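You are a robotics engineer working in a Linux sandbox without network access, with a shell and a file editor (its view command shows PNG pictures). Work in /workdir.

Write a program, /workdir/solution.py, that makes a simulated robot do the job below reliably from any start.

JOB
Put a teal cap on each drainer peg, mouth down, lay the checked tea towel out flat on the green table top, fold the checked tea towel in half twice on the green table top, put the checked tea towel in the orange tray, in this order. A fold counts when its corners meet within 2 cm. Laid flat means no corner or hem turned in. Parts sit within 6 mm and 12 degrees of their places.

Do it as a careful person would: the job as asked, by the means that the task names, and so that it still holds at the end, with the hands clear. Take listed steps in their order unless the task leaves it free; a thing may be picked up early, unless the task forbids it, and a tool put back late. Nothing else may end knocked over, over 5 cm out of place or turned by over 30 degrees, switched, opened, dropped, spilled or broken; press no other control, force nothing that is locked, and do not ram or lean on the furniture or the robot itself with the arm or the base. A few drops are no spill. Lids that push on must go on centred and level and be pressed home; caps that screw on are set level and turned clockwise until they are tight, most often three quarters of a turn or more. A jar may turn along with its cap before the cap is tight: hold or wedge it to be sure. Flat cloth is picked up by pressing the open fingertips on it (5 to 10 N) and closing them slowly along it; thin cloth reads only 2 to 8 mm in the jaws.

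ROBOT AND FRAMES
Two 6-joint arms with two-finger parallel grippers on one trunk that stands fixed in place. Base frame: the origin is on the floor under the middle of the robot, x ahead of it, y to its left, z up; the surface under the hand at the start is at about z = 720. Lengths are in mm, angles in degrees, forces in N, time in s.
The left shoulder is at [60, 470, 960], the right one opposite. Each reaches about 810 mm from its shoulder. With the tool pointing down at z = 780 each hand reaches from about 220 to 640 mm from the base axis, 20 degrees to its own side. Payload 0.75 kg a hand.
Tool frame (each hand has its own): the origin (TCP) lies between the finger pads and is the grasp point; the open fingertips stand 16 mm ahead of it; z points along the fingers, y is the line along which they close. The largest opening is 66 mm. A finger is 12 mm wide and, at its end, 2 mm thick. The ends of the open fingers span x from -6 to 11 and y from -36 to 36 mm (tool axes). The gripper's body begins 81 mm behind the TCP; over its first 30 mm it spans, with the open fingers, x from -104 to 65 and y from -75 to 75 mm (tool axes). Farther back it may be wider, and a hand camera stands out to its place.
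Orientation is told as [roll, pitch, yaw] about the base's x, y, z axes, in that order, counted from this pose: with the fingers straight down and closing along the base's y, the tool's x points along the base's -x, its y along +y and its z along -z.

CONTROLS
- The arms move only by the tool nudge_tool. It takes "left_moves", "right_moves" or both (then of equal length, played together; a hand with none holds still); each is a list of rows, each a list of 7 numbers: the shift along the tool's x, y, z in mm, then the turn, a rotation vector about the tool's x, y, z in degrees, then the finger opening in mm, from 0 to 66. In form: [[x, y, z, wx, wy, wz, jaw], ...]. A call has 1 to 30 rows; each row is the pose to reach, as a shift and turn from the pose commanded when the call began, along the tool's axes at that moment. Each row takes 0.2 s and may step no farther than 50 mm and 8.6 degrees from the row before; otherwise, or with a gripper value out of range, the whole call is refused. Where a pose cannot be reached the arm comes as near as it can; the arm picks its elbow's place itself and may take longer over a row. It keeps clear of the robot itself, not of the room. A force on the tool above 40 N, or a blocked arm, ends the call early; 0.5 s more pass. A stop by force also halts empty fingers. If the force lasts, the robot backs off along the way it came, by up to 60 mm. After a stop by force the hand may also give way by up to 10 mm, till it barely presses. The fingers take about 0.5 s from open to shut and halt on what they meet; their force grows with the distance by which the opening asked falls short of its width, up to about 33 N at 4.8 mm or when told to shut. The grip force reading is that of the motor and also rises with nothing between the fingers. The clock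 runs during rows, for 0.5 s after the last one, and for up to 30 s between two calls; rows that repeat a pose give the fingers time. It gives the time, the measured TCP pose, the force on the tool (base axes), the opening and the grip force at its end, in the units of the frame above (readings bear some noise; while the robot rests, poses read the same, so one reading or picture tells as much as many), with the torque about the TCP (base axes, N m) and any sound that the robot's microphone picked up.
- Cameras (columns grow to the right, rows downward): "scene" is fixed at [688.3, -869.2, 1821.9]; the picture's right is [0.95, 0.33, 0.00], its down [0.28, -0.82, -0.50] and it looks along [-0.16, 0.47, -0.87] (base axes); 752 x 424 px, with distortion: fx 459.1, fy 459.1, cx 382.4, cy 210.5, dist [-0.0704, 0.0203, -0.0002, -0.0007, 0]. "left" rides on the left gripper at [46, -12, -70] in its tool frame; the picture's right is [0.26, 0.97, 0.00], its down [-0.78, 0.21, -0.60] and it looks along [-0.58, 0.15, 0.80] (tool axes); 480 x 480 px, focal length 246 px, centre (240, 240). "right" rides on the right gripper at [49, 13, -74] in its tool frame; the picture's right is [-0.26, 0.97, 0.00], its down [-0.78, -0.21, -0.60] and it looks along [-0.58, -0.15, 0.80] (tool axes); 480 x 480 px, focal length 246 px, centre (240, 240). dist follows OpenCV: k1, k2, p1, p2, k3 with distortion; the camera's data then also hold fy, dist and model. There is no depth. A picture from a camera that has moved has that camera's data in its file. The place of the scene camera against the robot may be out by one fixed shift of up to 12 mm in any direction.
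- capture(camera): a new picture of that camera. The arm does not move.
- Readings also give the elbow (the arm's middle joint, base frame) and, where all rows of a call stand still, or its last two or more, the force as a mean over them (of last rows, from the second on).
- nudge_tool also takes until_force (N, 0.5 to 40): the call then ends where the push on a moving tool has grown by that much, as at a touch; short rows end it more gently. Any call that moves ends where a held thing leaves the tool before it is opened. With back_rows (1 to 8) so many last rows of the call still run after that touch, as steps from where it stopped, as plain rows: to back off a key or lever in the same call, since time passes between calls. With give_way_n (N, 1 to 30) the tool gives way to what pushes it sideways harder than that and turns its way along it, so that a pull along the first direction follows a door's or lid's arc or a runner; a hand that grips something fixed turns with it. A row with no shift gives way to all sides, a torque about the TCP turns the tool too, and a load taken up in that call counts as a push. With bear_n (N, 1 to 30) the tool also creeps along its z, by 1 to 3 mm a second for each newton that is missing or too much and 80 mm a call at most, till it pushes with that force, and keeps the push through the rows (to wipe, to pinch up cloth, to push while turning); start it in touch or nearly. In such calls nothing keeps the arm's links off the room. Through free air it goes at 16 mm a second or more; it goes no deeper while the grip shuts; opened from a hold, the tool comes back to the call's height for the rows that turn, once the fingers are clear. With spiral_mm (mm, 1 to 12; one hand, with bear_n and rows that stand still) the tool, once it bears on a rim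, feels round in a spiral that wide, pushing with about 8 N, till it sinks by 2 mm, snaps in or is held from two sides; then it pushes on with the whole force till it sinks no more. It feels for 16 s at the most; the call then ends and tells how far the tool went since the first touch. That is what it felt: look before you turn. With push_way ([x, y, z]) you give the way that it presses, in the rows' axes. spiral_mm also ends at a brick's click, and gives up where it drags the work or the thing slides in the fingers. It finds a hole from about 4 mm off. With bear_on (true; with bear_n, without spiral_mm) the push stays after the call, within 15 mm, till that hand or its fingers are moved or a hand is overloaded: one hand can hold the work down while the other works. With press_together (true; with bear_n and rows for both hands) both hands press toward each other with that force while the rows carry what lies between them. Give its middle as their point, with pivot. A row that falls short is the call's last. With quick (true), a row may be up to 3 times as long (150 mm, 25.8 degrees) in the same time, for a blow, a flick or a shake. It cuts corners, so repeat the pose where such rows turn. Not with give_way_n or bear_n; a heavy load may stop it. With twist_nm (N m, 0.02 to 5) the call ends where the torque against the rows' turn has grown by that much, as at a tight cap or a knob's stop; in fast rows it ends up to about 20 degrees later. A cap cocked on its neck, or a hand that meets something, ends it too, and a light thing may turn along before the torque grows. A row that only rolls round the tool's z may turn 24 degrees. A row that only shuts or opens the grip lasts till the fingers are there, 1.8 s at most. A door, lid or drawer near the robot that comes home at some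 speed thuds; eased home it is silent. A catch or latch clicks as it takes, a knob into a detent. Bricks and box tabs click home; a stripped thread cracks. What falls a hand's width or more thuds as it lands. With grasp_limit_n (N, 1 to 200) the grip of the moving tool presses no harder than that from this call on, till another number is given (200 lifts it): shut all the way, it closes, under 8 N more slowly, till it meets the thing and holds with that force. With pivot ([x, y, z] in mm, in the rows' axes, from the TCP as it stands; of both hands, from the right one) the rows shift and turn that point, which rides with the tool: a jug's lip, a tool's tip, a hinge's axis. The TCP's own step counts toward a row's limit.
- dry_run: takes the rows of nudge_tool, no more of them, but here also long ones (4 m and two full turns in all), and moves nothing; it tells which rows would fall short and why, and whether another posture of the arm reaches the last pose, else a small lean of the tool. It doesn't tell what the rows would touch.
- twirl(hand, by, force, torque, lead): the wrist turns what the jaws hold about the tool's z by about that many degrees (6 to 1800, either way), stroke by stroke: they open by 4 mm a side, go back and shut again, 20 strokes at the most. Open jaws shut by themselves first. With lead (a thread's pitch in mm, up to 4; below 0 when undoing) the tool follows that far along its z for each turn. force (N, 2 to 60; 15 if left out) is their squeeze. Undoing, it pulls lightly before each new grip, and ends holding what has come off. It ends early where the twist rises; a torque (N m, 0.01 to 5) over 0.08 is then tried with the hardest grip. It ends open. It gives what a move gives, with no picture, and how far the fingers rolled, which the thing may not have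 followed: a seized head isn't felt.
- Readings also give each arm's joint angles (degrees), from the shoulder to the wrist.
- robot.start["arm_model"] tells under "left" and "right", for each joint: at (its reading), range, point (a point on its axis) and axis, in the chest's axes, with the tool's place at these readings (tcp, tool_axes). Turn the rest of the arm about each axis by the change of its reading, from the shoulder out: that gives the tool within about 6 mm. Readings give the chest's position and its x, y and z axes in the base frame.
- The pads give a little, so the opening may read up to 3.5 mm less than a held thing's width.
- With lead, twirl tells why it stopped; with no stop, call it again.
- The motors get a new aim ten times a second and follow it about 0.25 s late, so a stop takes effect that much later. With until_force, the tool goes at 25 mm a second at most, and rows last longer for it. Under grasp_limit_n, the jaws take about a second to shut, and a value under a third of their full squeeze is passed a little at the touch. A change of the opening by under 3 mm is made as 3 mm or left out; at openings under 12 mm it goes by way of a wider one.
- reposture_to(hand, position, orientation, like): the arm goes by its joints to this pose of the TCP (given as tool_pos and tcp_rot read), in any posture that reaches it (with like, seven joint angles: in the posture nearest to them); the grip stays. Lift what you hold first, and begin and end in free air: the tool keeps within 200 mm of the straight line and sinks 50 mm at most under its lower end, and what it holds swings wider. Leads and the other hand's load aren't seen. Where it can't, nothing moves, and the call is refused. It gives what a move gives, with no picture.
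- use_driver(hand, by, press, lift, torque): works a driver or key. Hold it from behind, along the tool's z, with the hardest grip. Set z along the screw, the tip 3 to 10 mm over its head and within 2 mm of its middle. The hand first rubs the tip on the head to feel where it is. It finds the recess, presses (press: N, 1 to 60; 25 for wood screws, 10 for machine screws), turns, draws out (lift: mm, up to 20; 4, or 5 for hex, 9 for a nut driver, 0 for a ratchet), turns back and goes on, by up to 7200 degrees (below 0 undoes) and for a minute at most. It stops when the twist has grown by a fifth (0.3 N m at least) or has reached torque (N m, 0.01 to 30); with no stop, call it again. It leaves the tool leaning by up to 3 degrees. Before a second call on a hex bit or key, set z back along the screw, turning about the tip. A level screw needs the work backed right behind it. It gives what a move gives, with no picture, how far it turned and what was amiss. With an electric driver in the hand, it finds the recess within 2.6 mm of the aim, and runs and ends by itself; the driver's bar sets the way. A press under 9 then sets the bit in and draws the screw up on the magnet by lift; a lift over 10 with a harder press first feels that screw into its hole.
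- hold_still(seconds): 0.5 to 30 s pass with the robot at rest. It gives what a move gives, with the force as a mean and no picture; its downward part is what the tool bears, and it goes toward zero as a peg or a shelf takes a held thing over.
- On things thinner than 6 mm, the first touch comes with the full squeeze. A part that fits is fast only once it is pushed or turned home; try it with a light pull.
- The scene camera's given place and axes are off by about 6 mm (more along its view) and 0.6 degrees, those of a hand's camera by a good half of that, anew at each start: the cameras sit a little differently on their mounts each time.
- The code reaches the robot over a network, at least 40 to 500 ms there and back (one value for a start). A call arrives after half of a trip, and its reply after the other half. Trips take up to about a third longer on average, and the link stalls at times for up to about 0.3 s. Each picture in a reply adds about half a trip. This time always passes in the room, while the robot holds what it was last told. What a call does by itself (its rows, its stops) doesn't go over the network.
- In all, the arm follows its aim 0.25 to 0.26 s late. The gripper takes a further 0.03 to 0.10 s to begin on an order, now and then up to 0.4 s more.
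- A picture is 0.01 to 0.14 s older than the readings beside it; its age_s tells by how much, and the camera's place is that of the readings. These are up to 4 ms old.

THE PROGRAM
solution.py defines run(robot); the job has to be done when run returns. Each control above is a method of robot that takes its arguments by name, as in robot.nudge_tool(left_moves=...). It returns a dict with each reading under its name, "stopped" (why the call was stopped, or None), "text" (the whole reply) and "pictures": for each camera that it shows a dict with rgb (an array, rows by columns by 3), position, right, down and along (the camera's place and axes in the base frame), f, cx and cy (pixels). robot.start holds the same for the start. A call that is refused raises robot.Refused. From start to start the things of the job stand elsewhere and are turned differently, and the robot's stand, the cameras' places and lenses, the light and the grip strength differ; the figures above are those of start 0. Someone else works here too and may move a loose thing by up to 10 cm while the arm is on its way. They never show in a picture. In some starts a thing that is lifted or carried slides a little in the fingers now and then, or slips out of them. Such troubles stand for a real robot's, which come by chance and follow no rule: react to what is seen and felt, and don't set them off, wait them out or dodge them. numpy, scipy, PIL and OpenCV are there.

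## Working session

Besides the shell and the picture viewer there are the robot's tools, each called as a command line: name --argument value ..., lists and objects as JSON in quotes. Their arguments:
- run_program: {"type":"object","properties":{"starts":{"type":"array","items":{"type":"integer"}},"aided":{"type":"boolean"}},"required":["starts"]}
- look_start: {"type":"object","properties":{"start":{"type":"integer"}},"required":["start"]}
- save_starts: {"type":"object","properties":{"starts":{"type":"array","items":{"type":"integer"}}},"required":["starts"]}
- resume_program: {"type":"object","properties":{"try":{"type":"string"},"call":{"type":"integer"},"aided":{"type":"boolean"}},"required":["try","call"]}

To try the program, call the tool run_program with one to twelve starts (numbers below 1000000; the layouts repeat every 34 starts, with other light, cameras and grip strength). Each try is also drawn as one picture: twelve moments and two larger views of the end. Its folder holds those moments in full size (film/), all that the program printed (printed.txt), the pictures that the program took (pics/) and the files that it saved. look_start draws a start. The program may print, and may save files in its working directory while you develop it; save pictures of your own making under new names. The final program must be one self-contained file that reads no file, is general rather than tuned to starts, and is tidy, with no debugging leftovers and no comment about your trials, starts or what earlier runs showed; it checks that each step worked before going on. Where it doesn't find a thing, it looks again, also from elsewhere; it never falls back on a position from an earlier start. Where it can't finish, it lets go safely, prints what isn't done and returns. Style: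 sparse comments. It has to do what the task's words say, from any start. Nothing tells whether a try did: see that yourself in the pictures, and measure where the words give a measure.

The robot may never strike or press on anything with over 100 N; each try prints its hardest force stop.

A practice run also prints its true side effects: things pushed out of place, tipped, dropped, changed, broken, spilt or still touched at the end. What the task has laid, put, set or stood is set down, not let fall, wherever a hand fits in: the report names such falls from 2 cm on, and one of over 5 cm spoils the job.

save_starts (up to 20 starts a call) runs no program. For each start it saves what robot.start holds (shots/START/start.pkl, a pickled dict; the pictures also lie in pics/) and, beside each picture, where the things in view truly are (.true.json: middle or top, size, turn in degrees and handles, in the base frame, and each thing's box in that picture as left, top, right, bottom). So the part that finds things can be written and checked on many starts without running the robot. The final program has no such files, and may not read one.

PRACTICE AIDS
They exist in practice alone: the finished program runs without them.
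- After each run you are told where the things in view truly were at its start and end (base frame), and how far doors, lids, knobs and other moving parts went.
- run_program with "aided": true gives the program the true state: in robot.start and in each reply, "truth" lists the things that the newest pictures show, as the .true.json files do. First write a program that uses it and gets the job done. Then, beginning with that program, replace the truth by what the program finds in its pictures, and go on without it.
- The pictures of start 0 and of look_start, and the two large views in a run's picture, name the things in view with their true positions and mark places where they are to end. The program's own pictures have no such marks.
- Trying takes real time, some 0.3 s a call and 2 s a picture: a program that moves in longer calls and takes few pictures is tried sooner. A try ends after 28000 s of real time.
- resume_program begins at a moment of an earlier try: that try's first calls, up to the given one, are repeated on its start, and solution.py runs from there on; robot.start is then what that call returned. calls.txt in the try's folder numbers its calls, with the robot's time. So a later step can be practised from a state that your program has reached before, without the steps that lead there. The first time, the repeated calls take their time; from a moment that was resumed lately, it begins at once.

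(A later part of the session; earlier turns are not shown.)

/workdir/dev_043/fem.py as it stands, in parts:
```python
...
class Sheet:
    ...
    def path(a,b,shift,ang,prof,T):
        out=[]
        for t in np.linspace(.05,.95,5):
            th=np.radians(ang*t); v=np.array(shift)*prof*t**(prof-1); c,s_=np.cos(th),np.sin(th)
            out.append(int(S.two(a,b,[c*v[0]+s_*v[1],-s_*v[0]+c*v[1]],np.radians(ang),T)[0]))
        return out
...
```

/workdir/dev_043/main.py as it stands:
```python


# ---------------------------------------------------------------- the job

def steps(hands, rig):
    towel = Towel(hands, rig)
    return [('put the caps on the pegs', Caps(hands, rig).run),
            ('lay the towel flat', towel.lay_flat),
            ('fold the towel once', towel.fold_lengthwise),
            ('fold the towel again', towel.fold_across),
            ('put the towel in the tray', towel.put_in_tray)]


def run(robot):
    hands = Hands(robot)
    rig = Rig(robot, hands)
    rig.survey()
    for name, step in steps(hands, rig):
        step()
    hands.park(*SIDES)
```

```bash
cd /workdir && cat dev/fold.py
```

```text
    def close_up(self, sides, z):
        return Cloth([self.rig.look(side) for side in sides], self.rig, z, 0)

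    def lay_out_strip(self):
        """Turns the strip so that both hands can point at its near end from the sides; gives its corners."""
        goal = np.array([527., 22., -18.])
        for _ in range(6):
            cloth = self.inspect()
            place = cloth.fit(STRIP)
            place[2] = wrap(place[2] + 60, 180) - 60
            if (np.abs(place - goal) < [20, 25, 7]).all():
                return self.outline(STRIP, cloth)[1]
            if abs(place[2]) > 45:
                self.swivel(cloth, np.r_[place[:2], place[2] % 180], goal + [-5, 0, 180], (130, -40), .3)
            else:
                self.swivel(cloth, place, goal, (130, 40))
        raise Trouble('the folded towel does not slide into place')

    def lead(self, legs):
        """Runs both hands through legs of poses, taking out after each leg what the left one has strayed."""
        stray = np.zeros(3)
        for left, right in legs:
            if not self.hands.drag({'left': [shifted(T, -stray) for T in left], 'right': right}, dict.fromkeys(SIDES, 0)):
                raise Trouble('a finger has caught on the table')
            stray += .6 * (self.hands['left'].tip()[:3, 3] - left[-1][:3, 3])
            peek('lead', self.left, left[-1])

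    def trace_hem(self, bend, corner, spot, u):
        """The right hand raises the crease; the left one's lower finger enters under the end and runs along it to the spot."""
        left, right, n = self.left, self.right, across(u)
        crease = right.arm.tip()[:2, 3]

        def tent(t):
            return right.at(crease + t * (12 * n + 8 * u), 17 + 36 * t, right.way(crease, n, 12 + 6 * t), 36 - 21 * t)

        def on_end(c, a):
            return bend + c * unit(corner - bend) + a * u

        def stance(p, askew):
            way = heading(bearing(-n) + askew * wrap(bearing(left.way(p, u)) - bearing(-n)))
            return way, 37, 20 * askew, 66

        c, d = 48, 22
        outside = on_end(c + 12, -22)
        self.hands.follow({'right': [tent(0), tent(1)]}, 10)
        self.hands.move('left', left.at(outside + 30 * n, 90, left.way(outside, u, 25), 50, 0, 66), jaw=66)
        left.feel_table(outside, *stance(outside, 1))
        self.hands.move('left', left.at(outside, 8, *stance(outside, 1)), 4)
        peek('raised', left)
        stops = np.array([[*outside, 8, 1, 1], [*on_end(c + 6, -8), 2.5, 1, 1], [*on_end(c, 13), 2.5, 1, 1],
                          [*on_end(c + 30, d), 3, 1, 1], [*on_end(norm(corner - bend) - 45, d + 3), 4, .6, 1],
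                          [*spot - 8 * n, 4, 0, .4], [*spot, 3, 0, 0]])
        legs = [np.linspace(a, b, 6 + 3 * (b[4] < 1))[1:] for a, b in zip(stops, stops[1:])]
        self.lead([([left.at(s[:2], s[2], *stance(s[:2], s[4])) for s in leg], [tent(s[3]) for s in leg]) for leg in legs])
        return left.clamp(spot, 3, 9, -n, 37)

    def carry(self, holds, u, stops, step):
        """Moves both hands, pointing at each other, through stops: (along, height, slope, flip)."""
        self.hands.follow({hand.side: [hand.at(p + a * u, h, hand.way(p + a * u, hand.sign * across(u), 18), slope,
                                               min(flip, 174 - 4 * hand.sign)) for a, h, slope, flip in stops]
                           for hand, p in zip((self.left, self.right), holds)}, step)

    def release(self, holds, u):
        """One hand after the other lowers its hold, opens a little and draws its fingers out, the left one under the corner."""
        for hand, spot, height, askew in ((self.right, holds[1], 21, 0), (self.left, holds[0], 13, .9)):
            way, flipped = hand.sign * across(u), hand.arm.tip()[:2, 0] @ u > 0
            stance = hand.way(spot, way, 18), 41 - 3 * hand.sign, (174 - 4 * hand.sign) * flipped
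            self.hands.move(hand.side, hand.at(spot, height, *stance), 8, settle=1.2 if hand is self.left else 0)
            peek('down', hand)
            self.hands.set_jaws({hand.side: 14}, 3)
            peek('open', hand)
            self.hands.follow({hand.side: [hand.at(spot - out * way + askew * flipped * on * u, height + up, *stance)
                                           for out, on, up in ((28, 28, 2), (52, 36, 55))]}, 10)
        peek('laid', self.left)

    def withdraw(self, centre, stances):
        self.hands.follow({hand.side: [hand.at(centre - [40, 170 * hand.sign], 180, heading(90 * hand.sign), slope, flip)
                                       for slope, flip in stances] for hand in (self.left, self.right)})

    def take_end(self):
        """Takes the strip's near end by its crease and by its open corners; gives the holds, these two spots and the strip's way."""
        for _ in range(4):
            corners = self.lay_out_strip()
            u = unit(corners[1] - corners[0] + corners[2] - corners[3])
            n = across(u)
            self.hands.follow({hand.side: [hand.at(p + 55 * (u - hand.sign * n), 130, heading(90 * hand.sign), 65)]
                               for hand, p in ((self.left, corners[3]), (self.right, corners[0]))}, jaws=dict.fromkeys(SIDES, 66))
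            hems, tube = self.close_up(['left'], 724), self.close_up(['right'], 727)
            corner, bend = hems.corner_near(corners[3], n - u, 25), tube.corner_near(corners[0], -n - u, 25)
            peek('found', self, corner, bend, u)
            if corner is None or bend is None:
                continue
            crease = tube.edge(bend + 30 * u + 40 * n, -n)
            way = self.right.way(crease, n, 12)
            if self.right.scoop(crease, way, 10, 13, 34, 44) <= 1:
                self.right.let_go(crease, way)
                continue
            peek('crease', self.right)
            width = self.trace_hem(bend, corner, hems.edge(corner + 34 * u - 40 * n, n) - 23 * n, u)
            peek('clamped', self.left)
            holds = np.array([self.hands[s].tip()[:2, 3] for s in SIDES]) + [0 * n, 6 * n]
            self.carry(holds, u, [(0, 48, 38, 0)], 12)
            flap = self.flap() if width > 1 else None
            if flap is not None:
                return holds, corner, bend, u, flap
            self.release(holds, u)
        raise Trouble('the end of the folded towel cannot be taken')

    def flap(self):
        """How far the corner stands out beside the left fingers; None if a layer has stayed on the table."""
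        view, tip = self.rig.look('left'), self.left.arm.tip()
        eye = apply(np.linalg.inv(tip), view.T[:3, 3])
        rays = view.rays(pixels(morph(view.pale & ~view.hidden, cv2.MORPH_OPEN, 1))) @ tip[:3, :3]
        points = (eye + rays * (-22 - eye[2]) / rays[:, 2:])[:, :2]
        points = points[(np.abs(points - [28, 4]) < 22).all(1)]
        peek('lifted', self.left, view, points[points[:, 1] > points[:, 1].max() - .5, 0].mean() if len(points) and points[:, 1].max() < 19 else None)
        if not len(points) or points[:, 1].max() > 19:
            return None
        return points[points[:, 1] > points[:, 1].max() - .5, 0].mean()

    def fold_across(self):
        """Carries the near end up, which draws the far end in, then over and down onto the far end."""
        holds, corner, bend, u, flap = self.take_end()
        n = across(u)
        back = (270 - holds[:, 0].min()) / u[0]
        self.carry(holds, u, [(max(back, 0) + 8, 130, 22, 45), (back, 285, 15, 85)], 20)
        self.check_hold(SIDES)
        far = corner + (back + 272) * u + 19 * n
        for stops in ([(20, 185, 15, 100), (80, 145, 22, 112), (140, 100, 26, 120)], [(165, 88, 26, 122)]):
            self.carry(holds + back * u, u, stops, 20)
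            seen = self.close_up(SIDES, 724)
            found = seen.corner_near(far, u + n, 35)
            end = None if found is None else seen.corner_near(found - 152 * n - 3 * u, u - n, 20)
            if end is not None:
                break
        peek('high', self, far, found, end)
        far = far if found is None else found
        along, apart = (holds[1] - corner) @ u, (holds[0] - holds[1]) @ n
        peek('mirror', self, along, (holds[0] - corner) @ u, apart)
        u = -heading(bearing(bend - corner) + bearing(-152 * n - 4 * u if end is None else end - far) - bearing(u))
        self.land(far - np.outer([4.5 + .9 * flap, along + V['k']], u) - np.outer([31, apart + 28], across(u)), u, far)

    def land(self, holds, u, far):
        """Lowers the carried end onto the far one, aiming anew at that one's corner from close by."""
        self.carry(holds, u, [(-16, 70, 37, 178), (-5, 34, 42, 178)], 12)
        found = self.close_up(['left'], 722.5).corner_near(far, u + across(u), 25)
        peek('low', self, far, found, u)
        holds = holds + (0 if found is None else found - far)
        self.carry(holds, u, [(-2, 21, 42, 178)], 8)
        self.release(holds, u)
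        self.withdraw(holds.mean(0), ((40, 150), (60, 100), (70, 50), (70, 0)))
        self.middle = holds.mean(0) - 60 * u

    def fold_again(self):
        if self.folds() == 1:
            self.fold_across()
        if self.folds() != 2:
            raise Trouble('the second fold has not come out')

    def take_packet(self):
        """Turns the folded towel's crease toward the tray and takes it there with the right hand."""
        goal, climb = np.array([518., 65., 75.]), 2.5
        for _ in range(6):
            cloth = self.inspect()
            place = cloth.fit(PACKET)
            place[2] = wrap(place[2] - 45, 180) + 45
            if (np.abs(place - goal) > [30, 30, 13]).any():
                self.swivel(cloth, place, goal, (75, 40))
                continue
            v = heading(place[2])
            spot = place[:2] - PACKET[0] / 2 * v
            self.hands.park('left')
            self.hands.move('right', self.right.at(spot - 50 * v + 20 * across(v), 110, v, 60), jaw=66)
            crease = self.close_up(['right'], 732).edge(spot + 40 * v, -v)
            peek('packet', self, crease - spot, v)
            if norm(crease - spot) > 20:
                continue
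            if self.right.scoop(crease, v, 21, 19, 34, 56, climb) > 2:
                return v
            self.right.let_go(crease, v)
            climb = 0
        raise Trouble('the folded towel cannot be taken')

    def draw_into_tray(self):
        """Draws the folded towel by its crease over the rim and along the tray."""
        v, right = self.take_packet(), self.right
        peek('taken', right)
        scene = [self.rig.look('scene')]
        if not self.rig.tray_in_place(scene) and not self.rig.locate_tray(scene):
            raise Trouble('the tray is not in sight')
        start, centre, y = right.arm.tip()[:2, 3], self.rig.tray[:2], heading(self.rig.tray[2] % 180)
        aside = (centre - start - 200 * v) @ across(y) * across(y)
        self.hands.move('right', right.at(start - 12 * v, 48, v, 40), 15)
        self.check_hold(['right'])
        self.hands.follow({'right': [right.at(centre + a * y + k * aside, 100, y, slope)
                                     for a, k, slope in ((170, 1 / 4, 50), (60, 1 / 8, 52))]}, 15)
        peek('rim', right)
        self.hands.follow({'right': [right.at(centre + a * y, h, y, slope)
                                     for a, h, slope in ((-30, 80, 52), (-80, 40, 55), (-112, 20, 58))]}, 12)
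        peek('in', right)
        jaws = [8, 16, 24, 30]
        self.hands.drag({'right': [right.at(centre - 112 * y, 20, y, 58, 0, w) for w in jaws]}, {'right': 0}, {'right': jaws})
        self.hands.follow({'right': [right.at(centre - a * y, h, y, slope, 0, 30)
                                     for a, h, slope in ((131, 32, 62), (145, 65, 62), (150, 130, 70))]}, 10)

    def in_tray(self):
        """Looks down on the tray; gives the share of the folded towel that lies in it, and whether none hangs out."""
        views = []
        for offset, z in (([-120, 0], 930), ([-140, 90], 1000), ([-140, -90], 1000)):
            self.hands.move('right', self.right.arm.eased(pose([*self.rig.tray[:2] + offset, z], 0, -5)), 40, 66)
            views += [self.rig.look('right'), self.rig.look('scene')]
            if self.rig.tray_in_place(views) or self.rig.locate_tray(views):
                cloth = Cloth(views, self.rig, 735.)
                inside = depth_inside(cloth.points, rectangle(self.rig.tray, TRAY_SIZE)) > -15
                return inside.sum() * cloth.plan.step ** 2 / PACKET.prod(), inside.all()
        raise Trouble('the tray is not in sight')

    def put_away(self):
        share, whole = self.in_tray()
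        if share < .02:
            self.draw_into_tray()
            share, whole = self.in_tray()
            peek('end', self.right, share, whole)
        if share < .6 or not whole:
            raise Trouble('the towel does not lie in the tray')
```

```bash
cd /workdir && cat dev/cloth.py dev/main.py
```

```text
# ---------------------------------------------------------------- towel

TOWEL = np.array([463., 316.])
STRIP, PACKET = TOWEL * [1, .5], TOWEL / 2
CLOTH_Z = 722.
NEAREST = 278.


class Cloth:
    """The towel's footprint on the table."""

    def __init__(self, views, rig, z=CLOTH_Z, checked=.03):
        self.plan = plan = Plan(rig.outline(), 10, 1.5)
        verdicts = plan.vote(views, lambda v: np.where(v.pale, 1., -1. * (v.green | v.wood | v.orange)), z)
        checks = plan.vote(views, lambda v: v.blue * 2. - 1, z) > 0
        self.known = (verdicts != 0) & (depth_inside(plan.points, rig.outline()) > 0)
        self.known &= depth_inside(plan.points, rectangle(rig.board, BOARD_SIZE)) < -4
        pale = morph(self.known & (verdicts > 0), cv2.MORPH_OPEN, 1)
        patches = [blob for blob in blobs(pale, 200) if checks[blob].mean() >= checked]
        self.mask = np.zeros_like(pale)
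        if patches:
            gaps = distance_transform_edt(~patches[0]) * plan.step
            self.mask = binary_fill_holes(np.any([blob for blob in patches if gaps[blob].min() < 90], 0))
        self.bare = self.known & (verdicts < 0) & ~self.mask
        self.points = plan.points[self.mask]
        self.area = len(self.points) * plan.step ** 2

    def fit(self, size):
        return self.plan.fit(self.mask * 1. - self.bare, size)

    def fills(self, size):
        depth = depth_inside(self.plan.points, rectangle(self.fit(size), size))
        astray = (self.mask & (depth < -22)) | (self.bare & (depth > 22))
        return astray.sum() * self.plan.step ** 2 < 100 and self.area > .6 * size.prod()

    def change(self, earlier):
        lost = self.bare & morph(earlier.mask, cv2.MORPH_ERODE, 5)
        return lost.sum() * self.plan.step ** 2

    def corners(self, angle):
        """The outermost points along the diagonals, in the order of rectangle(); NaN where one is not in plain view."""
        found = []
        for diagonal in rectangle(np.array([0, 0, angle]), (2, 2)):
            reach = self.points @ unit(diagonal)
            corner = self.points[reach > reach.max() - 1.5].mean(0)
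            around = norm(self.plan.points - corner) < 9
            found.append(corner if self.known[around].mean() > .85 else [np.nan] * 2)
        return np.array(found)

    def corner_near(self, guess, diagonal, within):
        """The outermost point along the diagonal, if it is in plain view and that near the guess."""
        points = self.points[norm(self.points - guess) < 70]
        if len(points):
            reach = points @ unit(diagonal)
            corner = points[reach > reach.max() - 1.5].mean(0)
            if norm(corner - guess) < within and self.known[norm(self.plan.points - corner) < 5].mean() > .9:
                return corner
        return None

    def edge(self, start, way):
        line = start + np.arange(0, 80, .5)[:, None] * way
        return line[np.argmax(self.plan.at(self.mask * 1., line) < .5)]


class Spatula:
    """A hand held aslant, one finger above the other, so that the lower one can get under cloth."""

    def __init__(self, hands, side):
        self.hands, self.side, self.arm = hands, side, hands[side]
        self.sign = 1 if side == 'right' else -1
        self.floor = TABLE_Z

    def way(self, spot, wish, margin=10):
        """The direction nearest to the wish in which the wrist lets the fingers point."""
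        outward = bearing(spot - self.arm.shoulder[:2])
        return heading(self.sign * max(self.sign * bearing(wish), self.sign * outward + margin))

    def at(self, spot, height, way, slope, flip=0., opening=0.):
        """The pose with the lower fingertip at that height; flip rolls the camera from the near side over the top."""
        for slope in np.arange(slope, 90, .5):
            T = pose(UP, bearing(way) - 90 * self.sign, 0, self.sign * (90 - slope))
            T = T @ nudged([0, 0, 0, 0, 0, self.sign * flip])
            T[:3, 3] = at_height(spot, self.floor + height) + (opening / 2 * np.sign(T[2, 1]) + 3 * T[2, 1]) * T[:3, 1]
            if apply(T, BODY)[:, 2].min() > self.floor + 8:
                break
        return self.arm.eased(T, UP)

    def feel_table(self, spot, *stance):
        self.hands.follow({self.side: [self.at(spot, h, *stance) for h in (30, 9)]}, 15, settle=2)
        self.hands.press({self.side: self.at(spot, -2, *stance)}, 2)
        self.floor += self.arm.tip()[2, 3] - self.at(spot, 0, *stance)[2, 3]

    def clamp(self, spot, low, high, way, slope):
        """Brings the upper finger down on the lower one, which rises from low to high meanwhile; gives the opening."""
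        jaws = np.linspace(self.arm.jaw, 0, 7)[1:]
        path = [self.at(spot, h, way, slope, 0, w) for h, w in zip(np.linspace(low, high, 7)[1:], jaws)]
        self.hands.drag({self.side: path}, {self.side: 0}, {self.side: jaws})
        self.hands.set_jaws({self.side: 0}, free=False, grasp_limit_n=200)
        self.arm.jaw = 0
        return self.arm.width

    def scoop(self, spot, way, depth, height, slope, opening, climb=2.5):
        """Skims the table to get under a crease, raises it till the layers hang along the fingers, and shuts."""
        self.hands.move(self.side, self.at(spot - 40 * way, 60, way, 45, 0, opening), jaw=opening)
        self.feel_table(spot - 11 * way, way, 36, 0, opening)
        skim = [(d, climb * (max(d, 0) / depth) ** 2 - .5, 36) for d in np.linspace(-8, depth, 8)]
        rise = np.linspace(skim[-1], (depth + height / 4, height, slope), 5)[1:]
        for part in (skim, rise):
            path = [self.at(spot + d * way, h, way, s, 0, opening) for d, h, s in part]
            self.hands.drag({self.side: path}, {self.side: 0})
            peek('scoop', self, path[-1])
        return self.clamp(spot + rise[-1, 0] * way, height, height + 2, way, slope)

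    def let_go(self, spot, way):
        self.hands.set_jaws({self.side: 30}, 2)
        self.hands.follow({self.side: [self.at(spot - back * way, height, way, slope, 0, 30)
                                       for back, height, slope in ((15, 14, 38), (45, 80, 55))]}, 12)


class Towel:
    def __init__(self, hands, rig):
        self.hands, self.rig = hands, rig
        self.middle = None
        self.left, self.right = (Spatula(hands, side) for side in SIDES)

    def free_y(self):
        """The middle of the room that the spread towel needs beside the draining board."""
        return rectangle(self.rig.board, BOARD_SIZE)[:, 1].max() + 325

    def glance(self):
        return Cloth([self.rig.look(name) for name in ('scene', *SIDES)], self.rig)

    def inspect(self, enough=lambda cloth: True):
        """Looks at the towel with both hands, from more places until the footprint is good enough."""
        views = []
        if self.middle is None:
            cloth = Cloth([self.rig.look('scene')], self.rig)
            self.middle = cloth.points.mean(0) if cloth.area else self.rig.table[:2] + [-100, 350]
        for back, apart, z, yaw in ((60, 140, 900, 0), (0, 210, 930, 40), (110, 170, 1000, -30)):
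            x, y = np.clip(self.middle[0] - back, 320, 480), np.clip(self.middle[1], -40, 400)
            spots = {'left': [x, y + apart, z], 'right': [x, min(y - apart, -60), z]}
            self.hands.follow({s: [self.hands[s].eased(pose(spots[s], yaw * k, -10))] for s, k in zip(SIDES, (-1, 1))},
                              40, {s: 66 for s in SIDES})
            views += [self.rig.look(name) for name in ('scene', *SIDES)]
            cloth = Cloth(views, self.rig)
            if cloth.area > 5000:
                self.middle = cloth.points.mean(0)
                if enough(cloth):
                    return cloth
        if cloth.area < 5000:
            raise Trouble('the towel is not in sight')
        return cloth

    def folds(self):
        """How often the towel is folded, going by its footprint; None if that has no such shape."""
        def count(cloth):
            return next((i for i, size in enumerate((TOWEL, STRIP, PACKET)) if cloth.fills(size)), None)

        return count(self.inspect(lambda cloth: count(cloth) is not None))

    def approach(self, cloth, goals, opening):
        """Brings the hands just over their goals; backs off if the towel no longer lies as it did."""
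        self.hands.follow({s: [shifted(T, 80 * UP), shifted(T, 28 * UP)] for s, T in goals.items()},
                          jaws={s: opening for s in goals})
        if self.glance().change(cloth) < 1200:
            self.hands.follow({s: [shifted(T, 10 * UP)] for s, T in goals.items()}, 8, settle=1.5 if opening else 4)
            return True
        self.hands.rise(goals, 70)
        return False

    def glide(self, cloth, paths):
        """Slides the towel under the closed fingertips."""
        starts = {s: path[0] for s, path in paths.items()}
        if self.approach(cloth, starts, 0):
            self.hands.press(starts, 4)
            self.hands.drag(paths, dict.fromkeys(paths, 4))
            self.hands.rise(paths, 70)

    def swivel(self, cloth, place, goal, spot, early=0.):
        """Turns and shifts the towel to the goal with two fingertips that draw it taut between them."""
        t = np.linspace(0, 1, 30)[:, None]
        angles = place[2] + t[:, 0] * (goal[2] - place[2])
        u, centres = heading(angles).T, place[:2] + t * (1 + early * (1 - t)) * (goal[:2] - place[:2])
        paths = {}
        for side, k in zip(SIDES, (1, -1)):
            spots = itertools.product(np.arange(spot[0], 20, -5), spot[1] * np.array([1, 1.12, 1.25, .8]))
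            tracks = [centres + k * (1 + .02 * t) * (a * u + b * across(u))
                      for a, b in sorted(spots, key=lambda other: norm(np.subtract(other, spot)))]
            tracks = [p for p in tracks if p[:, 0].min() > NEAREST and norm(p - self.hands[side].shoulder[:2]).max() < 692]
            if not tracks:
                raise Trouble('the towel is out of reach')
            paths[side] = [self.hands[side].eased(pose(at_height(p, CLOTH_Z), angle - angles.mean()))
                           for p, angle in zip(tracks[0], angles)]
        self.glide(cloth, paths)
        self.middle = goal[:2]

    def smooth(self, cloth, corners, i, slack):
        """Draws the side from corner i to the next one out to its length."""
        way = unit(corners[(i + 1) % 4] - corners[i])
        ends = [(corners[i], -way), (corners[(i + 1) % 4], way)]
        if i % 2:
            jobs = dict(zip(SIDES, sorted(ends, key=lambda end: -end[0][1])))
        else:
            jobs = {'left' if i else 'right': max(ends, key=lambda end: end[0][0])}
        paths = {}
        for side, (corner, outward) in jobs.items():
            spots = corner + 25 * across(way) + np.linspace(-30, slack / len(jobs) - 24, 8)[:, None] * outward
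            paths[side] = [self.hands[side].eased(pose(at_height(p, CLOTH_Z))) for p in spots]
        self.glide(cloth, paths)

    def lay_flat(self):
        goal = np.array([450., self.free_y(), 90])
        for _ in range(8):
            cloth = self.inspect()
            place = cloth.fit(TOWEL)
            place[2] = wrap(place[2] - 50, 180) + 50
            if place[2] < 15 and (place[:2] - 135 * heading(place[2]) - 100 * heading(place[2] + 90))[0] < NEAREST:
                self.swivel(cloth, place, goal + [15, 25, place[2] - 50], (170, 115), .5)
                continue
            if abs(place[2] - 90) > 15 or norm(place[:2] - goal[:2]) > 40 or rectangle(place, TOWEL)[2, 0] < NEAREST:
                self.swivel(cloth, place, goal, (170, 100 if place[2] < 90 else -100), .8)
                continue
            cloth, corners = self.outline(TOWEL, cloth)
            slack = np.tile(TOWEL[::-1], 2) - norm(np.roll(corners, -1, 0) - corners)
            if slack.max() < 20:
                return
            self.smooth(cloth, corners, slack.argmax(), slack.max())
        raise Trouble('the towel does not come to lie flat')

    def grip(self, side, spot, yaw, lean=0., z=CLOTH_Z):
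        T = pose(at_height(spot, z), yaw, lean)
        return self.hands[side].eased(T, T[:3, 1])

    def pinch(self, grips, force):
        for _ in range(3):
            self.hands.press(grips, force)
            rows = int(max(self.hands[s].width for s in grips) / 5) + 1
            if not self.hands.set_jaws({s: 0 for s in grips}, rows, free=False, grasp_limit_n=200)['stopped']:
                break
            for side in grips:
                self.hands[side].jaw = min(self.hands[side].width, 66)
        for side in grips:
            self.hands[side].jaw = 0
        return self.holding(grips)

    def holding(self, sides):
        return all(self.hands[s].width > 1 for s in sides)

    def check_hold(self, sides):
        if not self.holding(sides):
            raise Trouble('the towel has slipped out of the fingers')

    def unpinch(self, grips, opening):
        """Spreads the gathered cloth again and lifts the hands off it."""
        self.hands.press(grips, 4)
        self.hands.set_jaws({s: opening for s in grips}, 8, free=False)
        self.hands.rise(grips, 70)

    def lift(self, grips, height):
        self.hands.follow({s: [self.hands[s].eased(shifted(T, h * UP)) for h in np.linspace(40, height, 4)]
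                           for s, T in grips.items()}, 15)

    def drape(self, holds, end, way, slope, opening, floor=TABLE_Z):
        """Lowers the hanging cloth while moving along the way, so that it trails and lies down with its fold at the end."""
        def at(side, back, height, tilt):
            offset, yaw, lean = holds[side]
            R = turn(at_height(across(way), 0) * tilt) @ pose([0, 0, 0], yaw, lean)[:3, :3]
            return self.hands[side].eased(frame(at_height(end + offset - back * way, floor + height), R))

        tilt = slope[-1][2]
        self.hands.follow({s: [at(s, *slope[0])] for s in holds}, 20)
        self.hands.follow({s: [at(s, *spot) for spot in slope[1:]] for s in holds}, 15)
        jaws = [*np.linspace(0, opening, 9)[1:], opening]
        paths = {s: [at(s, -w / 2, 14 + w / 2 * np.sin(np.radians(tilt)), tilt) for w in jaws] for s in holds}
        self.hands.send({s: self.hands[s].aims(self.hands[s].joint_path(p)) for s, p in paths.items()},
                        {s: jaws for s in holds})
        self.hands.follow({s: [at(s, -opening / 2 - 10, 80, tilt / 2)] for s in holds}, 15)
        self.middle = end - way * slope[0][0] * .4

    def outline(self, size, cloth=None):
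        """The footprint and its corners: near right, far right, far left, near left."""
        def plain(cloth):
            return np.isfinite(cloth.corners(wrap(cloth.fit(size)[2], 90))).all()

        if cloth is None or not plain(cloth):
            cloth = self.inspect(plain)
        place = cloth.fit(size)
        angle = wrap(place[2], 90)
        fitted = rectangle([*place[:2], angle], size if abs(place[2]) < 45 else size[::-1])
        corners = cloth.corners(angle)
        return cloth, np.where(np.isfinite(corners), corners, fitted)

    def fold_lengthwise(self):
        """Pinches both ends of the long middle line, lifts, and lays the two hanging halves down together."""
        for _ in range(4):
            cloth, corners = self.outline(TOWEL)
            v = unit((corners[2:] - corners[:2]).mean(0))
            centre = corners.mean(0)
            half = (corners[2:] - corners[:2]).mean(0) @ v / 2 - 22
            grips = {s: self.grip(s, centre + k * half * v, bearing(v) - 90 - 90 * k) for s, k in zip(SIDES, (1, -1))}
            if not self.approach(cloth, grips, 44):
                continue
            if not self.pinch(grips, 7):
                self.unpinch(grips, 44)
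                continue
            self.lift(grips, 190)
            self.check_hold(grips)
            holds = {s: (np.array([0, k * (half + 3)]), -90 * k, 0) for s, k in zip(SIDES, (1, -1))}
            self.drape(holds, np.array([328., self.free_y()]), heading(180),
                       [(275, 185, 0), (260, 162, 0), (150, 115, 5), (85, 80, 15), (20, 35, 25), (0, 14, 25)], 44)
            return
        raise Trouble('the towel cannot be pinched')

    def fold_once(self):
        if self.folds() != 1:
            self.lay_flat()
            self.fold_lengthwise()
            if self.folds() != 1:
                raise Trouble('the first fold has not come out')


# ---------------------------------------------------------------- the job

def steps(hands, rig):
    caps, towel = Caps(hands, rig), Towel(hands, rig)
    return [('find the table, the drainer and the tray', rig.survey),
            ('put a cap on each peg', caps.run),
            ('lay the towel flat', towel.lay_flat),
            ('fold the towel in half', towel.fold_once),
            ('fold it in half again', towel.fold_again),
            ('put it in the tray', towel.put_away),
            ('see that the caps are still on', caps.run),
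            ('bring the hands clear', lambda: hands.park(*SIDES))]


def attempt(action):
    """Gives what kept the action from its end, or None."""
    try:
        action()
    except Exception as trouble:
        peek('trouble', trouble)
        return trouble
    return None


def run(robot):
    hands = Hands(robot)
    todo = steps(hands, Rig(robot, hands))
    for i, (_, step) in enumerate(todo):
        for _ in range(3):
            trouble = attempt(step)
            if trouble is None:
                break
            for action in (hands.set_down, hands.back_out, hands.unwind):
                attempt(action)
        else:
            print('Not done: %s (%s).' % ('; '.join(name for name, _ in todo[i:]), trouble))
            return
    print('The job is done.')
```

```bash
cd /workdir && cat dev/x11.py dev/traces.py dev/gaps.py dev/tab3.py dev/holds.txt
```

```text
VARIANTS = eval(open('/workdir/dev/variants.txt').read())
V = dict(k=4.5 if START % 2 else 1.5); V.update(VARIANTS.get(START, {}))
SHOTS = []; S = {}
def shot(cam, at=None, r=80, v=None):
    v = v or S['rig'].look(cam); im = v.rgb
    if at is not None:
        u, w = np.clip(v.project(np.array(at, float)).astype(int), 0, im.shape[1::-1]); im = cv2.copyMakeBorder(im, 200, 200, 200, 200, 0)[w + 200 - r:w + 200 + r, u + 200 - r:u + 200 + r]
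    SHOTS.append(cv2.resize(np.clip(im * (85 / v.felt_bright), 0, 255).astype(np.uint8), (240, 240), interpolation=cv2.INTER_CUBIC if at is not None else cv2.INTER_AREA))
    save('strip', np.hstack(SHOTS))
def tc():
    t = SPY[0].towel()
    return np.array(t['own_corners']) + [*S['rig'].board[:2] - SPY[0].board, -720] if t else np.zeros((4, 3))
def rel(P, o, u): return None if P is None else ri((np.array(P)[..., :2] - o[:2]) @ np.array([u, across(u)]).T)
def near(): C = tc()[S['i'][:2]]; return [a + [round(z)] for a, z in zip(rel(C, S['o'], S['u']), C[:, 2])]
def stack(u): C = tc()[S['i']]; return [a + [round(z)] for a, z in zip(rel(C, C[3], u), C[:, 2])][:3]
def peek(tag, who, *a):
    if tag == 'force':
        who.force = np.array(a[0].get(who.side + '_mean force', a[0][who.side + '_ft_force']))
    elif tag == 'trouble':
        log('TROUBLE', SPY[0].n, ' | '.join(l.strip() for l in traceback.format_exc().split('\n') if l.strip().startswith('File') or not l.startswith(' '))[-330:].replace('File "solution.py", ', ''))
    elif tag == 'found':
        S['rig'] = who.rig; C = tc(); S['u'] = a[2]; S['i'] = np.argsort(C[:, :2] @ a[2]); S['o'] = C[S['i'][0]]; S['stage'] = 1
        log('FOUND', VARIANTS.get(START), 'theta', ri(bearing(a[2])), 'corner', rel(a[0], S['o'], a[2]), 'bend', rel(a[1], S['o'], a[2]), near())
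    elif tag == 'scoop':
        T = who.arm.tip(); shot(who.side, apply(T, [0, who.arm.width / 2 * -np.sign(T[2, 1]), 0]), 90)
        log('  scoop floor', round(who.floor - 720, 1), 'miss', fmt(T[:3, 3] - a[0][:3, 3]), 'F', ri(who.arm.force), near() if S['stage'] == 1 else stack(S['u']))
    elif tag == 'lead':
        S.setdefault('L', []).append(ri(who.arm.tip()[:3, 3] - a[0][:3, 3]))
        if len(S['L']) in (2, 3, 4, 6): shot('left', who.arm.tip()[:3, 3], 170)
        if len(S['L']) == 6: log('  lead', S.pop('L')[:3], near())
    elif tag in ('crease', 'raised', 'clamped'):
        shot(who.side, who.arm.tip()[:3, 3], 170); log(' ', tag, near(), who.arm.width)
    elif tag == 'lifted':
        shot('left', v=a[0]); T = who.arm.tip(); log(' ', tag, near(), 'flap', a[1] and round(a[1], 1), ri((tc()[S['i'][0]] + [0, 0, 720] - T[:3, 3]) @ T[:3, :3]), SPY[0].n)
    elif tag == 'mirror':
        log('  mirror', fmt(a), V)
    elif tag == 'high':
        true = tc()[S['i'][3]]; log('  high guess', rel(a[0], true, S['u']), 'found', rel(a[1], true, S['u']), 'end', rel(a[2], true, S['u']))
    elif tag == 'low':
        true = tc()[S['i'][3]]; S['u'] = a[2]; log('  low was', rel(a[0], true, S['u']), 'found', rel(a[1], true, S['u']), 'u', ri(bearing(a[2])))
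    elif tag in ('down', 'open', 'laid'):
        if who.side == 'right': return
        shot('left'); T = who.arm.tip(); log(' ', tag, stack(S['u']), *(['tip', rel(T[:2, 3], tc()[S['i'][3]], S['u']), 'swing', ri(bearing(T[:2, 0]) - bearing(S['u']))] if tag == 'down' else []))
    elif tag == 'packet':
        S['stage'] = 2; S['u'] = a[1]; log('PACKET', ri(a[0]), ri(bearing(a[1])), stack(a[1]))
    else:
        shot('right'); S['u'] = heading(90) if tag != 'taken' else S['u']; log(' ', tag, stack(S['u']), who.arm.width, ri(tc()[:, :2].mean(0) - S['rig'].tray[:2]), *a)
trace(Rig, 'locate_tray', lambda s, a, r: fmt(s.tray - s.table))
trace(Caps, 'take_stock', lambda s, a, r: (r[0], len(r[1]), truth_line('caps')) if len(r[0]) in (0, ) or len(r[0]) != len(r[1]) else None)
trace(Caps, 'pick', lambda s, a, r: None if r else (r, s.arm.width, truth_line('caps')))
def show_held(s, a, r):
    c = min((t for t in SPY[0].truth or [] if 'bottle' in t['name']), key=lambda t: norm(t['centre'] - s.arm.tip()[:3, 3]), default=None)
    s.heldlog = getattr(s, 'heldlog', []) + [(round(r[0, 3], 1), c and c['tilt'])]
    return None
trace(Caps, 'held', show_held)
def show_put(s, a, r):
    h, s.heldlog = getattr(s, 'heldlog', []), []
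    return None if len(h) == 1 and abs(h[0][0]) < 3 and (h[0][1] or 0) < 3 and s.arm.width > 40 else str(h).replace('np.float64', '')
trace(Caps, 'put', show_put)
trace(Towel, 'inspect', snap_cloth)
trace(Cloth, 'change', lambda s, a, r: r if r > 100 else None)
trace(Towel, 'pinch', lambda s, a, r: [(s.hands[k].width, s.hands.pressed[k]) for k, T in a[0].items()])
old_follow = Hands.follow
def new_follow(self, paths, step=30., jaws=None, settle=0.):
    n0 = SPY[0].n; old_follow(self, paths, step, jaws, settle)
    if step <= 8 and list(paths) == ['right'] and norm(self['right'].tip()[:2, 3] - self['right'].goal[:2, 3]) > 3:
        a = self['right']; log('      f', SPY[0].n, 'calls', SPY[0].n - n0, 'z', ri(a.goal[2, 3]), 'miss', fmt(a.tip()[:3, 3] - a.goal[:3, 3]), 'Fz', a.force[2])
Hands.follow = new_follow

FIRST = 1
trace(Towel, 'smooth', lambda s, a, r: (int(a[2]), ri(a[3])))
old_press = Hands.press
def new_press(self, goals, force):
    r = old_press(self, goals, force); self.pressed = {s: ri(self[s].tip()[:3, 3] - T[:3, 3]) + [round(self[s].force[2])] for s, T in goals.items()}; return r
Hands.press = new_press
LAST = 5

trace(Towel, 'folds', lambda s, a, r: str(r))
trace(Rig, 'tray_in_place', lambda s, a, r: None if r else 'TRAY MOVED')
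trace(Rig, 'calibrate', lambda s, a, r: fmt(np.array(r) * 10))
import sys,glob,re,ast,numpy as np
for run in sys.argv[1:]:
  out=[]
  for d in sorted(glob.glob('/workdir/runs/%s_start*'%run), key=lambda s:int(s.split('start')[-1])):
    row=[]
    for tag in ('  laid','  taken','  end'):
        L=[l for l in open(d+'/log.txt') if l.startswith(tag)]
        if not L: row.append('--'); continue
        P=np.array(ast.literal_eval(re.search(r'\[\[.*?\]\]',L[-1]).group(0))+[[0,0,2.5]],float)
        if tag=='  end': P[3,2]=6
        row.append('%2.0f'%max(np.linalg.norm(a-b) for a in P for b in P))
    out.append(d.split('start')[-1]+':'+'/'.join(row))
  print(run,' '.join(out))
import sys; sys.path.insert(0,'/workdir/dev')
from crease import *
H={'046':(8,.75),'059':(8,.75),'060':(16.5,.5),'061':(17.5,.5),'062':(4.5,.9)}
H.update(eval(open('/workdir/dev/holds.txt').read()))
def rel(P,o,u): return (np.array(P)[...,:2]-o[:2])@np.array([u,[-u[1],u[0]]]).T
D=[]
for run in H:
  for d in sorted(glob.glob('/workdir/runs/%s_start*'%run)):
    L=open(d+'/log.txt').read(); S=[s for s in seq(d.split('/')[-1]) if s[2]]
    if '  end [[' not in L: continue
    g=lambda tag:np.array(eval(re.findall(r'  %s (\[\[.*?\]\])'%tag,L)[-1]))
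    n=int(re.findall(r'lifted .* (\d+)\n',L)[-1]); F=re.findall(r'FOUND.*theta (\S+) corner (\[.*?\]) bend (\[.*?\])',L)[-1]
    flap=float(re.findall(r'flap (\S+)',L)[-1]); hold=H[run][0]+H[run][1]*flap
    th=float(F[0]); u=np.array([np.cos(np.radians(th)),np.sin(np.radians(th))])
    flat=[s for s in S if s[0]<n and s[1]=='scene'][-1][2]; own=np.array(flat['own_corners']); k=np.argsort(own[:,:2]@u)
    near=rel(flat['corners'],own[k[0]],u); bend=near[np.argmin(near@[1,1])]
    hi=[s for s in S if s[0]>n][0][2]; own=np.array(hi['own_corners']); R=rel(hi['corners'],own[k[3]],u); e1=R[np.argmin(np.linalg.norm(R-[-5,-153],axis=1))]
    Hh=re.findall(r'high guess (\[.*?\]) found (None|\[.*?\]) end (None|\[.*?\])',L)[-1]
    seen=(-3 if run<'062' else -4) if Hh[2]=='None' else eval(Hh[2])[0]-eval(Hh[1])[0]
    m=re.findall(r"mirror (\[.*?\]) (\{.*\})",L); V=eval(m[-1][1]) if m else {}
    hold+=V.get('c',0)
    eR=(-V['k'] if m else 34-hold)
    eRt=eR+.8*(seen-e1[0])+.8*((eval(F[2])[0]-eval(F[1])[0])-bend[0])
    P=[s for s in S if s[2]['lies_open']<.35 and np.array(s[2]['own_corners'])[:,2].max()<730 and s[2]['centre'][1]>-100 and s[1]=='scene']
    a=shape(P[0][2]); E=np.array(S[-1][2]['own_corners']); gap=np.linalg.norm(E[:,None]-E,axis=-1).max()
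    T=np.array(P[0][2]['own_corners']); T2=np.array(P[-1][2]['own_corners']); tg=min(np.linalg.norm(X[:,None]-X,axis=-1).max() for X in (T,T2))
    D.append(dict(run=int(run),s=int(d.split('start')[1]),flap=flap,hold=hold,eR=eR,eRt=eRt,do=g('down')[0,0],di=g('down')[1,0],lo=g('laid')[0,0],li=g('laid')[1,0],lx=g('laid')[0,1],eo=g('end')[0,0],ei=g('end')[1,0],ex=g('end')[0,1],cr=a[0][1][0],mid=a[2][0],gap=gap,tg=tg,w=float(re.findall(r'taken \[\[.*?\]\] (\S+)',L)[-1]),low=run>='061' or (run=='060' and int(d.split('start')[1])>=218),ac=V.get('x',31)))
X={k:np.array([d[k] for d in D],float) for k in D[0]}
np.set_printoptions(precision=2,suppress=True,linewidth=160)
def reg(y,*cols,sel=None):
    sel=np.ones(len(D),bool) if sel is None else sel
    Y=eval(y,{},X)[sel]; A=np.c_[np.ones(len(D)),np.array([eval(c,{},X) for c in cols]).T][sel]; b=np.linalg.lstsq(A,Y,rcond=None)[0]; s=np.sqrt(((Y-A@b)**2).sum()/(len(Y)-len(b)))
    se=s*np.sqrt(np.diag(np.linalg.inv(A.T@A))); print(y,'=',' '.join('%+.2f(%.2f)%s'%(x,e,c) for x,e,c in zip(b,se,['']+['*(%s)'%c for c in cols])),'sd %.2f'%s,'n',len(Y))
if __name__=='__main__':
    reg('(eo+ei)/2','flap-28','hold-30','eR','low')
    reg('(eo+ei)/2','flap-28','hold-30','eRt','low')
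    reg('(eo+ei)/2','flap-28','hold-30','eRt','low','w>5')
    reg('(eo+ei)/2','di+18','eRt','low','w>5')
    reg('(eo+ei)/2','mid+113','low','w>5')
    reg('mid','flap-28','hold-30','eRt','low'); reg('cr','flap-28','hold-30','eRt','low'); reg('lo','flap-28','hold-30','eRt','low'); reg('li','flap-28','hold-30','eRt','low'); reg('lx','flap-28','hold-30','eRt','low')
    reg('ex','lx','w>5','eo+10')
    print('tray ok',(X['gap']<=20).mean(),'table ok',(X['tg']<=20).mean())
{}
```

```bash
cd /workdir && export OMP_NUM_THREADS=1 && cat > /tmp/q.py <<'E'
import sys; sys.path.insert(0,'/workdir/dev')
from tab3 import *
for d in sorted(D,key=lambda d:d['flap']):
    print(d['run'],d['s'],'flap %.1f hold %.1f eRt %.1f'%(d['flap'],d['hold'],d['eRt']),'down',d['do'],d['di'],'laid',d['lo'],d['li'],d['lx'],'end',d['eo'],d['ei'],d['ex'],'gap %.0f tg %.0f w %.1f'%(d['gap'],d['tg'],d['w']))
E
python3 /tmp/q.py; cat runs/062_start241/log.txt | tail -40
```

```text
62 240 flap 14.7 hold 17.7 eRt -1.7 down -1 -22 laid 6 -10 -5 end -8 -20 4 gap 22 tg 20 w 2.5
61 227 flap 19.9 hold 27.4 eRt -2.3 down -4 -25 laid -6 -20 1 end -24 -28 10 gap 29 tg 20 w 2.6
46 210 flap 22.6 hold 25.0 eRt 12.7 down -1 -23 laid 2 -15 -7 end -20 -11 7 gap 22 tg 13 w 1.7
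59 213 flap 22.6 hold 25.0 eRt 7.2 down 2 -17 laid 7 -7 -6 end -11 -8 9 gap 16 tg 12 w 9.8
62 245 flap 23.3 hold 25.5 eRt -4.9 down 4 -17 laid 4 -10 -2 end -13 -12 13 gap 19 tg 14 w 6.3
62 236 flap 23.7 hold 25.8 eRt -3.5 down -1 -19 laid 5 -10 -6 end -3 -9 3 gap 17 tg 19 w 8.2
59 215 flap 24.4 hold 26.3 eRt 8.6 down 2 -15 laid 7 -3 -2 end -2 -3 7 gap 14 tg 18 w 8.3
46 207 flap 24.9 hold 26.7 eRt 9.8 down 2 -17 laid 4 -10 -4 end -9 -8 8 gap 14 tg 13 w 8.4
61 230 flap 25.0 hold 30.0 eRt 6.6 down -3 -25 laid 0 -17 -5 end -25 -28 5 gap 28 tg 17 w 2.9
61 231 flap 25.1 hold 30.1 eRt 5.2 down -4 -25 laid 1 -15 -5 end -17 -28 5 gap 28 tg 16 w 3.1
60 216 flap 25.6 hold 29.3 eRt 3.9 down 1 -20 laid 3 -12 -7 end -11 -10 6 gap 14 tg 16 w 2.9
61 233 flap 25.6 hold 30.3 eRt 2.0 down 1 -19 laid 3 -11 -8 end -13 -13 6 gap 15 tg 18 w 3.2
61 225 flap 26.0 hold 30.5 eRt 5.2 down 1 -20 laid 4 -13 -10 end -10 -12 -1 gap 14 tg 18 w 3.2
61 228 flap 26.0 hold 30.5 eRt 4.3 down 0 -23 laid 4 -16 -5 end -19 -32 5 gap 32 tg 19 w 3.2
59 219 flap 26.1 hold 27.6 eRt 8.2 down 4 -16 laid 8 -6 -8 end 7 -3 -1 gap 23 tg 22 w 3.5
60 220 flap 26.2 hold 29.6 eRt 6.1 down -1 -21 laid 4 -12 -6 end -11 -12 6 gap 14 tg 16 w 2.4
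59 222 flap 26.3 hold 27.7 eRt 5.9 down 2 -17 laid 3 -17 -3 end 6 -1 2 gap 18 tg 18 w 10.4
46 206 flap 26.9 hold 28.2 eRt 7.2 down 1 -20 laid 3 -10 -7 end -5 -7 4 gap 17 tg 16 w 2.9
61 232 flap 27.0 hold 31.0 eRt -0.9 down -2 -20 laid 1 -12 -3 end -13 -13 10 gap 17 tg 13 w 5.6
59 216 flap 27.1 hold 28.3 eRt 4.3 down 4 -15 laid 4 -10 -6 end -9 -8 8 gap 14 tg 14 w 8.6
61 226 flap 27.2 hold 31.1 eRt 7.8 down 2 -17 laid 2 -15 -5 end 4 -1 -1 gap 21 tg 16 w 8.3
59 221 flap 27.4 hold 28.5 eRt 2.7 down 3 -16 laid 4 -9 -7 end -9 -10 7 gap 12 tg 14 w 3.2
60 218 flap 27.4 hold 30.2 eRt 5.2 down 1 -19 laid 2 -10 -5 end -10 -11 3 gap 11 tg 13 w 3.0
62 244 flap 27.7 hold 29.4 eRt 0.6 down 1 -19 laid 4 -14 -8 end -11 -13 4 gap 16 tg 19 w 2.9
62 238 flap 27.8 hold 29.5 eRt -3.7 down -1 -18 laid 1 -13 -4 end -10 -13 7 gap 15 tg 14 w 3.6
46 201 flap 28.0 hold 29.0 eRt 7.5 down 1 -18 laid 4 -13 -8 end 1 -6 1 gap 17 tg 19 w 8.8
59 218 flap 28.0 hold 29.0 eRt 5.1 down 2 -18 laid 0 -11 -4 end -8 -9 2 gap 10 tg 12 w 3.3
60 213 flap 28.1 hold 30.6 eRt 3.7 down 2 -18 laid 2 -11 -5 end -9 -11 3 gap 12 tg 15 w 3.5
46 200 flap 28.2 hold 29.1 eRt 4.6 down 1 -16 laid 2 -17 -3 end -9 -7 11 gap 15 tg 14 w 8.3
46 205 flap 28.4 hold 29.3 eRt 2.6 down 1 -17 laid 4 -10 -7 end -7 -9 3 gap 10 tg 16 w 4.1
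60 219 flap 28.5 hold 30.8 eRt 0.1 down 1 -18 laid 3 -13 -3 end -7 -13 7 gap 13 tg 15 w 3.3
59 223 flap 28.6 hold 29.5 eRt 4.2 down 3 -16 laid 3 -9 -2 end -10 -10 19 gap 22 tg 13 w 8.5
61 234 flap 28.6 hold 31.8 eRt -0.0 down -4 -24 laid -3 -22 -6 end -9 -13 0 gap 14 tg 22 w 2.9
46 202 flap 28.8 hold 29.6 eRt 1.8 down 0 -19 laid 2 -9 -3 end -6 -9 9 gap 16 tg 13 w 3.6
61 229 flap 29.0 hold 32.0 eRt 0.2 down 0 -19 laid 1 -16 -6 end -12 -16 3 gap 16 tg 17 w 3.2
46 204 flap 29.2 hold 29.9 eRt 4.5 down -1 -18 laid 2 -11 -3 end -10 -9 6 gap 15 tg 13 w 3.5
62 239 flap 29.6 hold 31.1 eRt -8.2 down 1 -20 laid 0 -14 -4 end -18 -23 5 gap 23 tg 14 w 2.6
46 211 flap 29.7 hold 30.3 eRt 5.7 down 3 -18 laid 3 -14 -8 end -7 -12 0 gap 13 tg 17 w 2.6
60 214 flap 29.7 hold 31.4 eRt -1.3 down 3 -17 laid 7 -10 -6 end 7 -1 5 gap 23 tg 20 w 3.5
60 222 flap 29.7 hold 31.4 eRt 2.3 down 0 -18 laid 3 -9 -5 end -9 -8 6 gap 13 tg 12 w 4.0
59 220 flap 29.8 hold 30.4 eRt 8.4 down 2 -18 laid 2 -14 -2 end -11 -12 9 gap 15 tg 14 w 3.1
60 212 flap 29.9 hold 31.4 eRt 2.7 down 1 -17 laid 3 -14 -2 end -8 -8 6 gap 11 tg 14 w 3.6
62 237 flap 30.2 hold 31.7 eRt -1.0 down -2 -21 laid -6 -15 3 end -13 -15 11 gap 17 tg 16 w 3.5
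61 224 flap 30.3 hold 32.6 eRt 5.0 down -1 -20 laid 3 -13 -10 end -12 -19 1 gap 19 tg 19 w 3.0
62 243 flap 30.4 hold 31.9 eRt -1.2 down -1 -22 laid 0 -15 -9 end -18 -21 3 gap 21 tg 16 w 11.2
59 214 flap 30.5 hold 30.9 eRt 4.8 down 3 -9 laid 6 -7 -4 end 7 3 10 gap 23 tg 18 w 3.1
46 209 flap 30.7 hold 31.0 eRt 3.1 down 3 -17 laid 8 -13 -12 end 14 0 6 gap 27 tg 21 w 3.2
60 215 flap 31.2 hold 32.1 eRt 3.9 down -1 -17 laid 0 -16 -3 end -6 -7 10 gap 13 tg 14 w 7.0
59 212 flap 31.7 hold 31.8 eRt 3.8 down 2 -17 laid 4 -13 -5 end 1 -2 9 gap 18 tg 18 w 8.2
60 223 flap 31.9 hold 32.5 eRt 4.1 down 1 -17 laid 3 -12 -12 end -7 -10 -2 gap 12 tg 17 w 3.7
59 217 flap 32.0 hold 32.0 eRt -1.2 down 0 -18 laid 0 -13 -2 end -11 -12 12 gap 17 tg 13 w 8.3
46 208 flap 32.4 hold 32.3 eRt 3.2 down 2 -19 laid 1 -17 -8 end -10 -11 1 gap 14 tg 18 w 3.2
62 247 flap 32.5 hold 33.8 eRt -1.2 down -1 -19 laid 4 -10 -11 end -8 -9 4 gap 14 tg 18 w 6.5
46 203 flap 32.9 hold 32.7 eRt 1.1 down 2 -18 laid -2 -15 -8 end -5 -7 -3 gap 11 tg 16 w 3.4
61 235 flap 33.6 hold 34.3 eRt 5.1 down 2 -12 laid 3 -12 -6 end -9 -9 5 gap 13 tg 11 w 3.7
62 242 flap 34.2 hold 35.3 eRt -2.3 down 1 -21 laid -1 -16 -10 end -9 -16 -6 gap 18 tg 18 w 2.9
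62 246 flap 34.2 hold 35.3 eRt 0.9 down -1 -17 laid -4 -13 1 end -12 -14 8 gap 15 tg 12 w 3.6
60 217 flap 34.3 hold 33.6 eRt -4.8 down 3 -14 laid 5 -5 -3 end -10 -9 8 gap 13 tg 16 w 3.7
60 221 flap 35.8 hold 34.4 eRt -1.2 down 6 -13 laid 5 -9 -12 end -9 -8 -1 gap 14 tg 16 w 3.5
41 folds 0
45 inspect flat [456, 122] top 4 [315, 315, 461, 459, 567, 548]
49 inspect flat [456, 122] top 4 [315, 315, 461, 459, 567, 548]
   !! 57 nudge_tool ['stopped in row 8 (left hand): the held thing left the tool; the commanded pose is now the measured one']
59 pinch [(2.0, [2, 1, 1, 8]), (2.3, [0, 1, 1, 4])]
68 inspect strip [470, 119, 2] 89 top 16 gaps [-13, 2] [-14, 0] len 462
68 folds 1
72 inspect strip [470, 119, 2] 89 top 16 gaps [-13, 2] [-14, 0] len 462
72 folds 1
76 inspect strip [470, 119, 2] 89 top 16 gaps [-13, 2] [-14, 0] len 462
89 inspect strip [552, 84, 2] 159 top 16 gaps [-12, 2] [-13, 0] len 462
101 inspect strip [552, 84, 2] 159 top 16 gaps [-12, 2] [-13, 0] len 462
FOUND None theta -20 corner [-3, 0] bend [5, -155] [[0, 0, 1], [13, -1, 3]]
  scoop floor -0.6 miss [1.7, -0.1, 0.1] F [-4, -6, 5] [[0, 0, 1], [13, -1, 3]]
  scoop floor -0.6 miss [-1.2, -1.5, -7.8] F [3, 6, -8] [[0, 0, 1], [13, -1, 3]]
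  crease [[-1, -1, 1], [13, -1, 3]] 2.0
  raised [[-1, -3, 1], [13, -3, 4]] 66.0
  lead [[-1, 0, 2], [-3, 1, 0], [-3, -5, -2]] [[57, -4, 37], [58, -9, 38]]
  clamped [[44, -1, 30], [50, -7, 30]] 2.3
  lifted [[41, -5, 64], [46, -11, 64]] flap 16.8 [-14, 2, -28] 136
  high guess [-14, 32] found None end None
  mirror [37.8, 33.0, 110.1] {'k': 4.5}
  low was [-13, 32] found None u -19
  down [[-35, 18, 35], [-42, 16, 33], [-13, 0, 1]] tip [-33, 0] swing -1
  open [[-25, 23, 33], [-38, 26, 31], [-12, 1, 1]]
  laid [[-22, 34, 1], [-31, 35, 1], [-12, 1, 1]]
174 inspect at [534, 96, 1] [[10, -22, 0], [-8, 21, 0], [0, 17, 0], [-1, -17, 0]] open 0.29 top 32 max 47
174 folds None
TROUBLE 174 Traceback (most recent call last): | line 1569, in attempt | line 1482, in fold_again | <run_path>.Trouble: the second fold has not come out | 
188 inspect at [534, 96, 1] [[10, -22, 0], [-8, 21, 0], [0, 17, 0], [-1, -17, 0]] open 0.29 top 32 max 47
188 folds None
200 inspect at [534, 96, 1] [[10, -22, 0], [-8, 21, 0], [0, 17, 0], [-1, -17, 0]] open 0.29 top 32 max 47
200 folds None
TROUBLE 200 Traceback (most recent call last): | line 1569, in attempt | line 1482, in fold_again | <run_path>.Trouble: the second fold has not come out | 
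214 inspect at [534, 96, 1] [[10, -22, 0], [-8, 21, 0], [0, 17, 0], [-1, -17, 0]] open 0.29 top 32 max 47
214 folds None
226 inspect at [534, 96, 1] [[10, -22, 0], [-8, 21, 0], [0, 17, 0], [-1, -17, 0]] open 0.29 top 32 max 47
226 folds None
TROUBLE 226 Traceback (most recent call last): | line 1569, in attempt | line 1482, in fold_again | <run_path>.Trouble: the second fold has not come out | 
END 410.4 at [534, 96, 1] [[10, -22, 0], [-8, 21, 0], [0, 17, 0], [-1, -17, 0]] open 0.29 top 32 max 47
```

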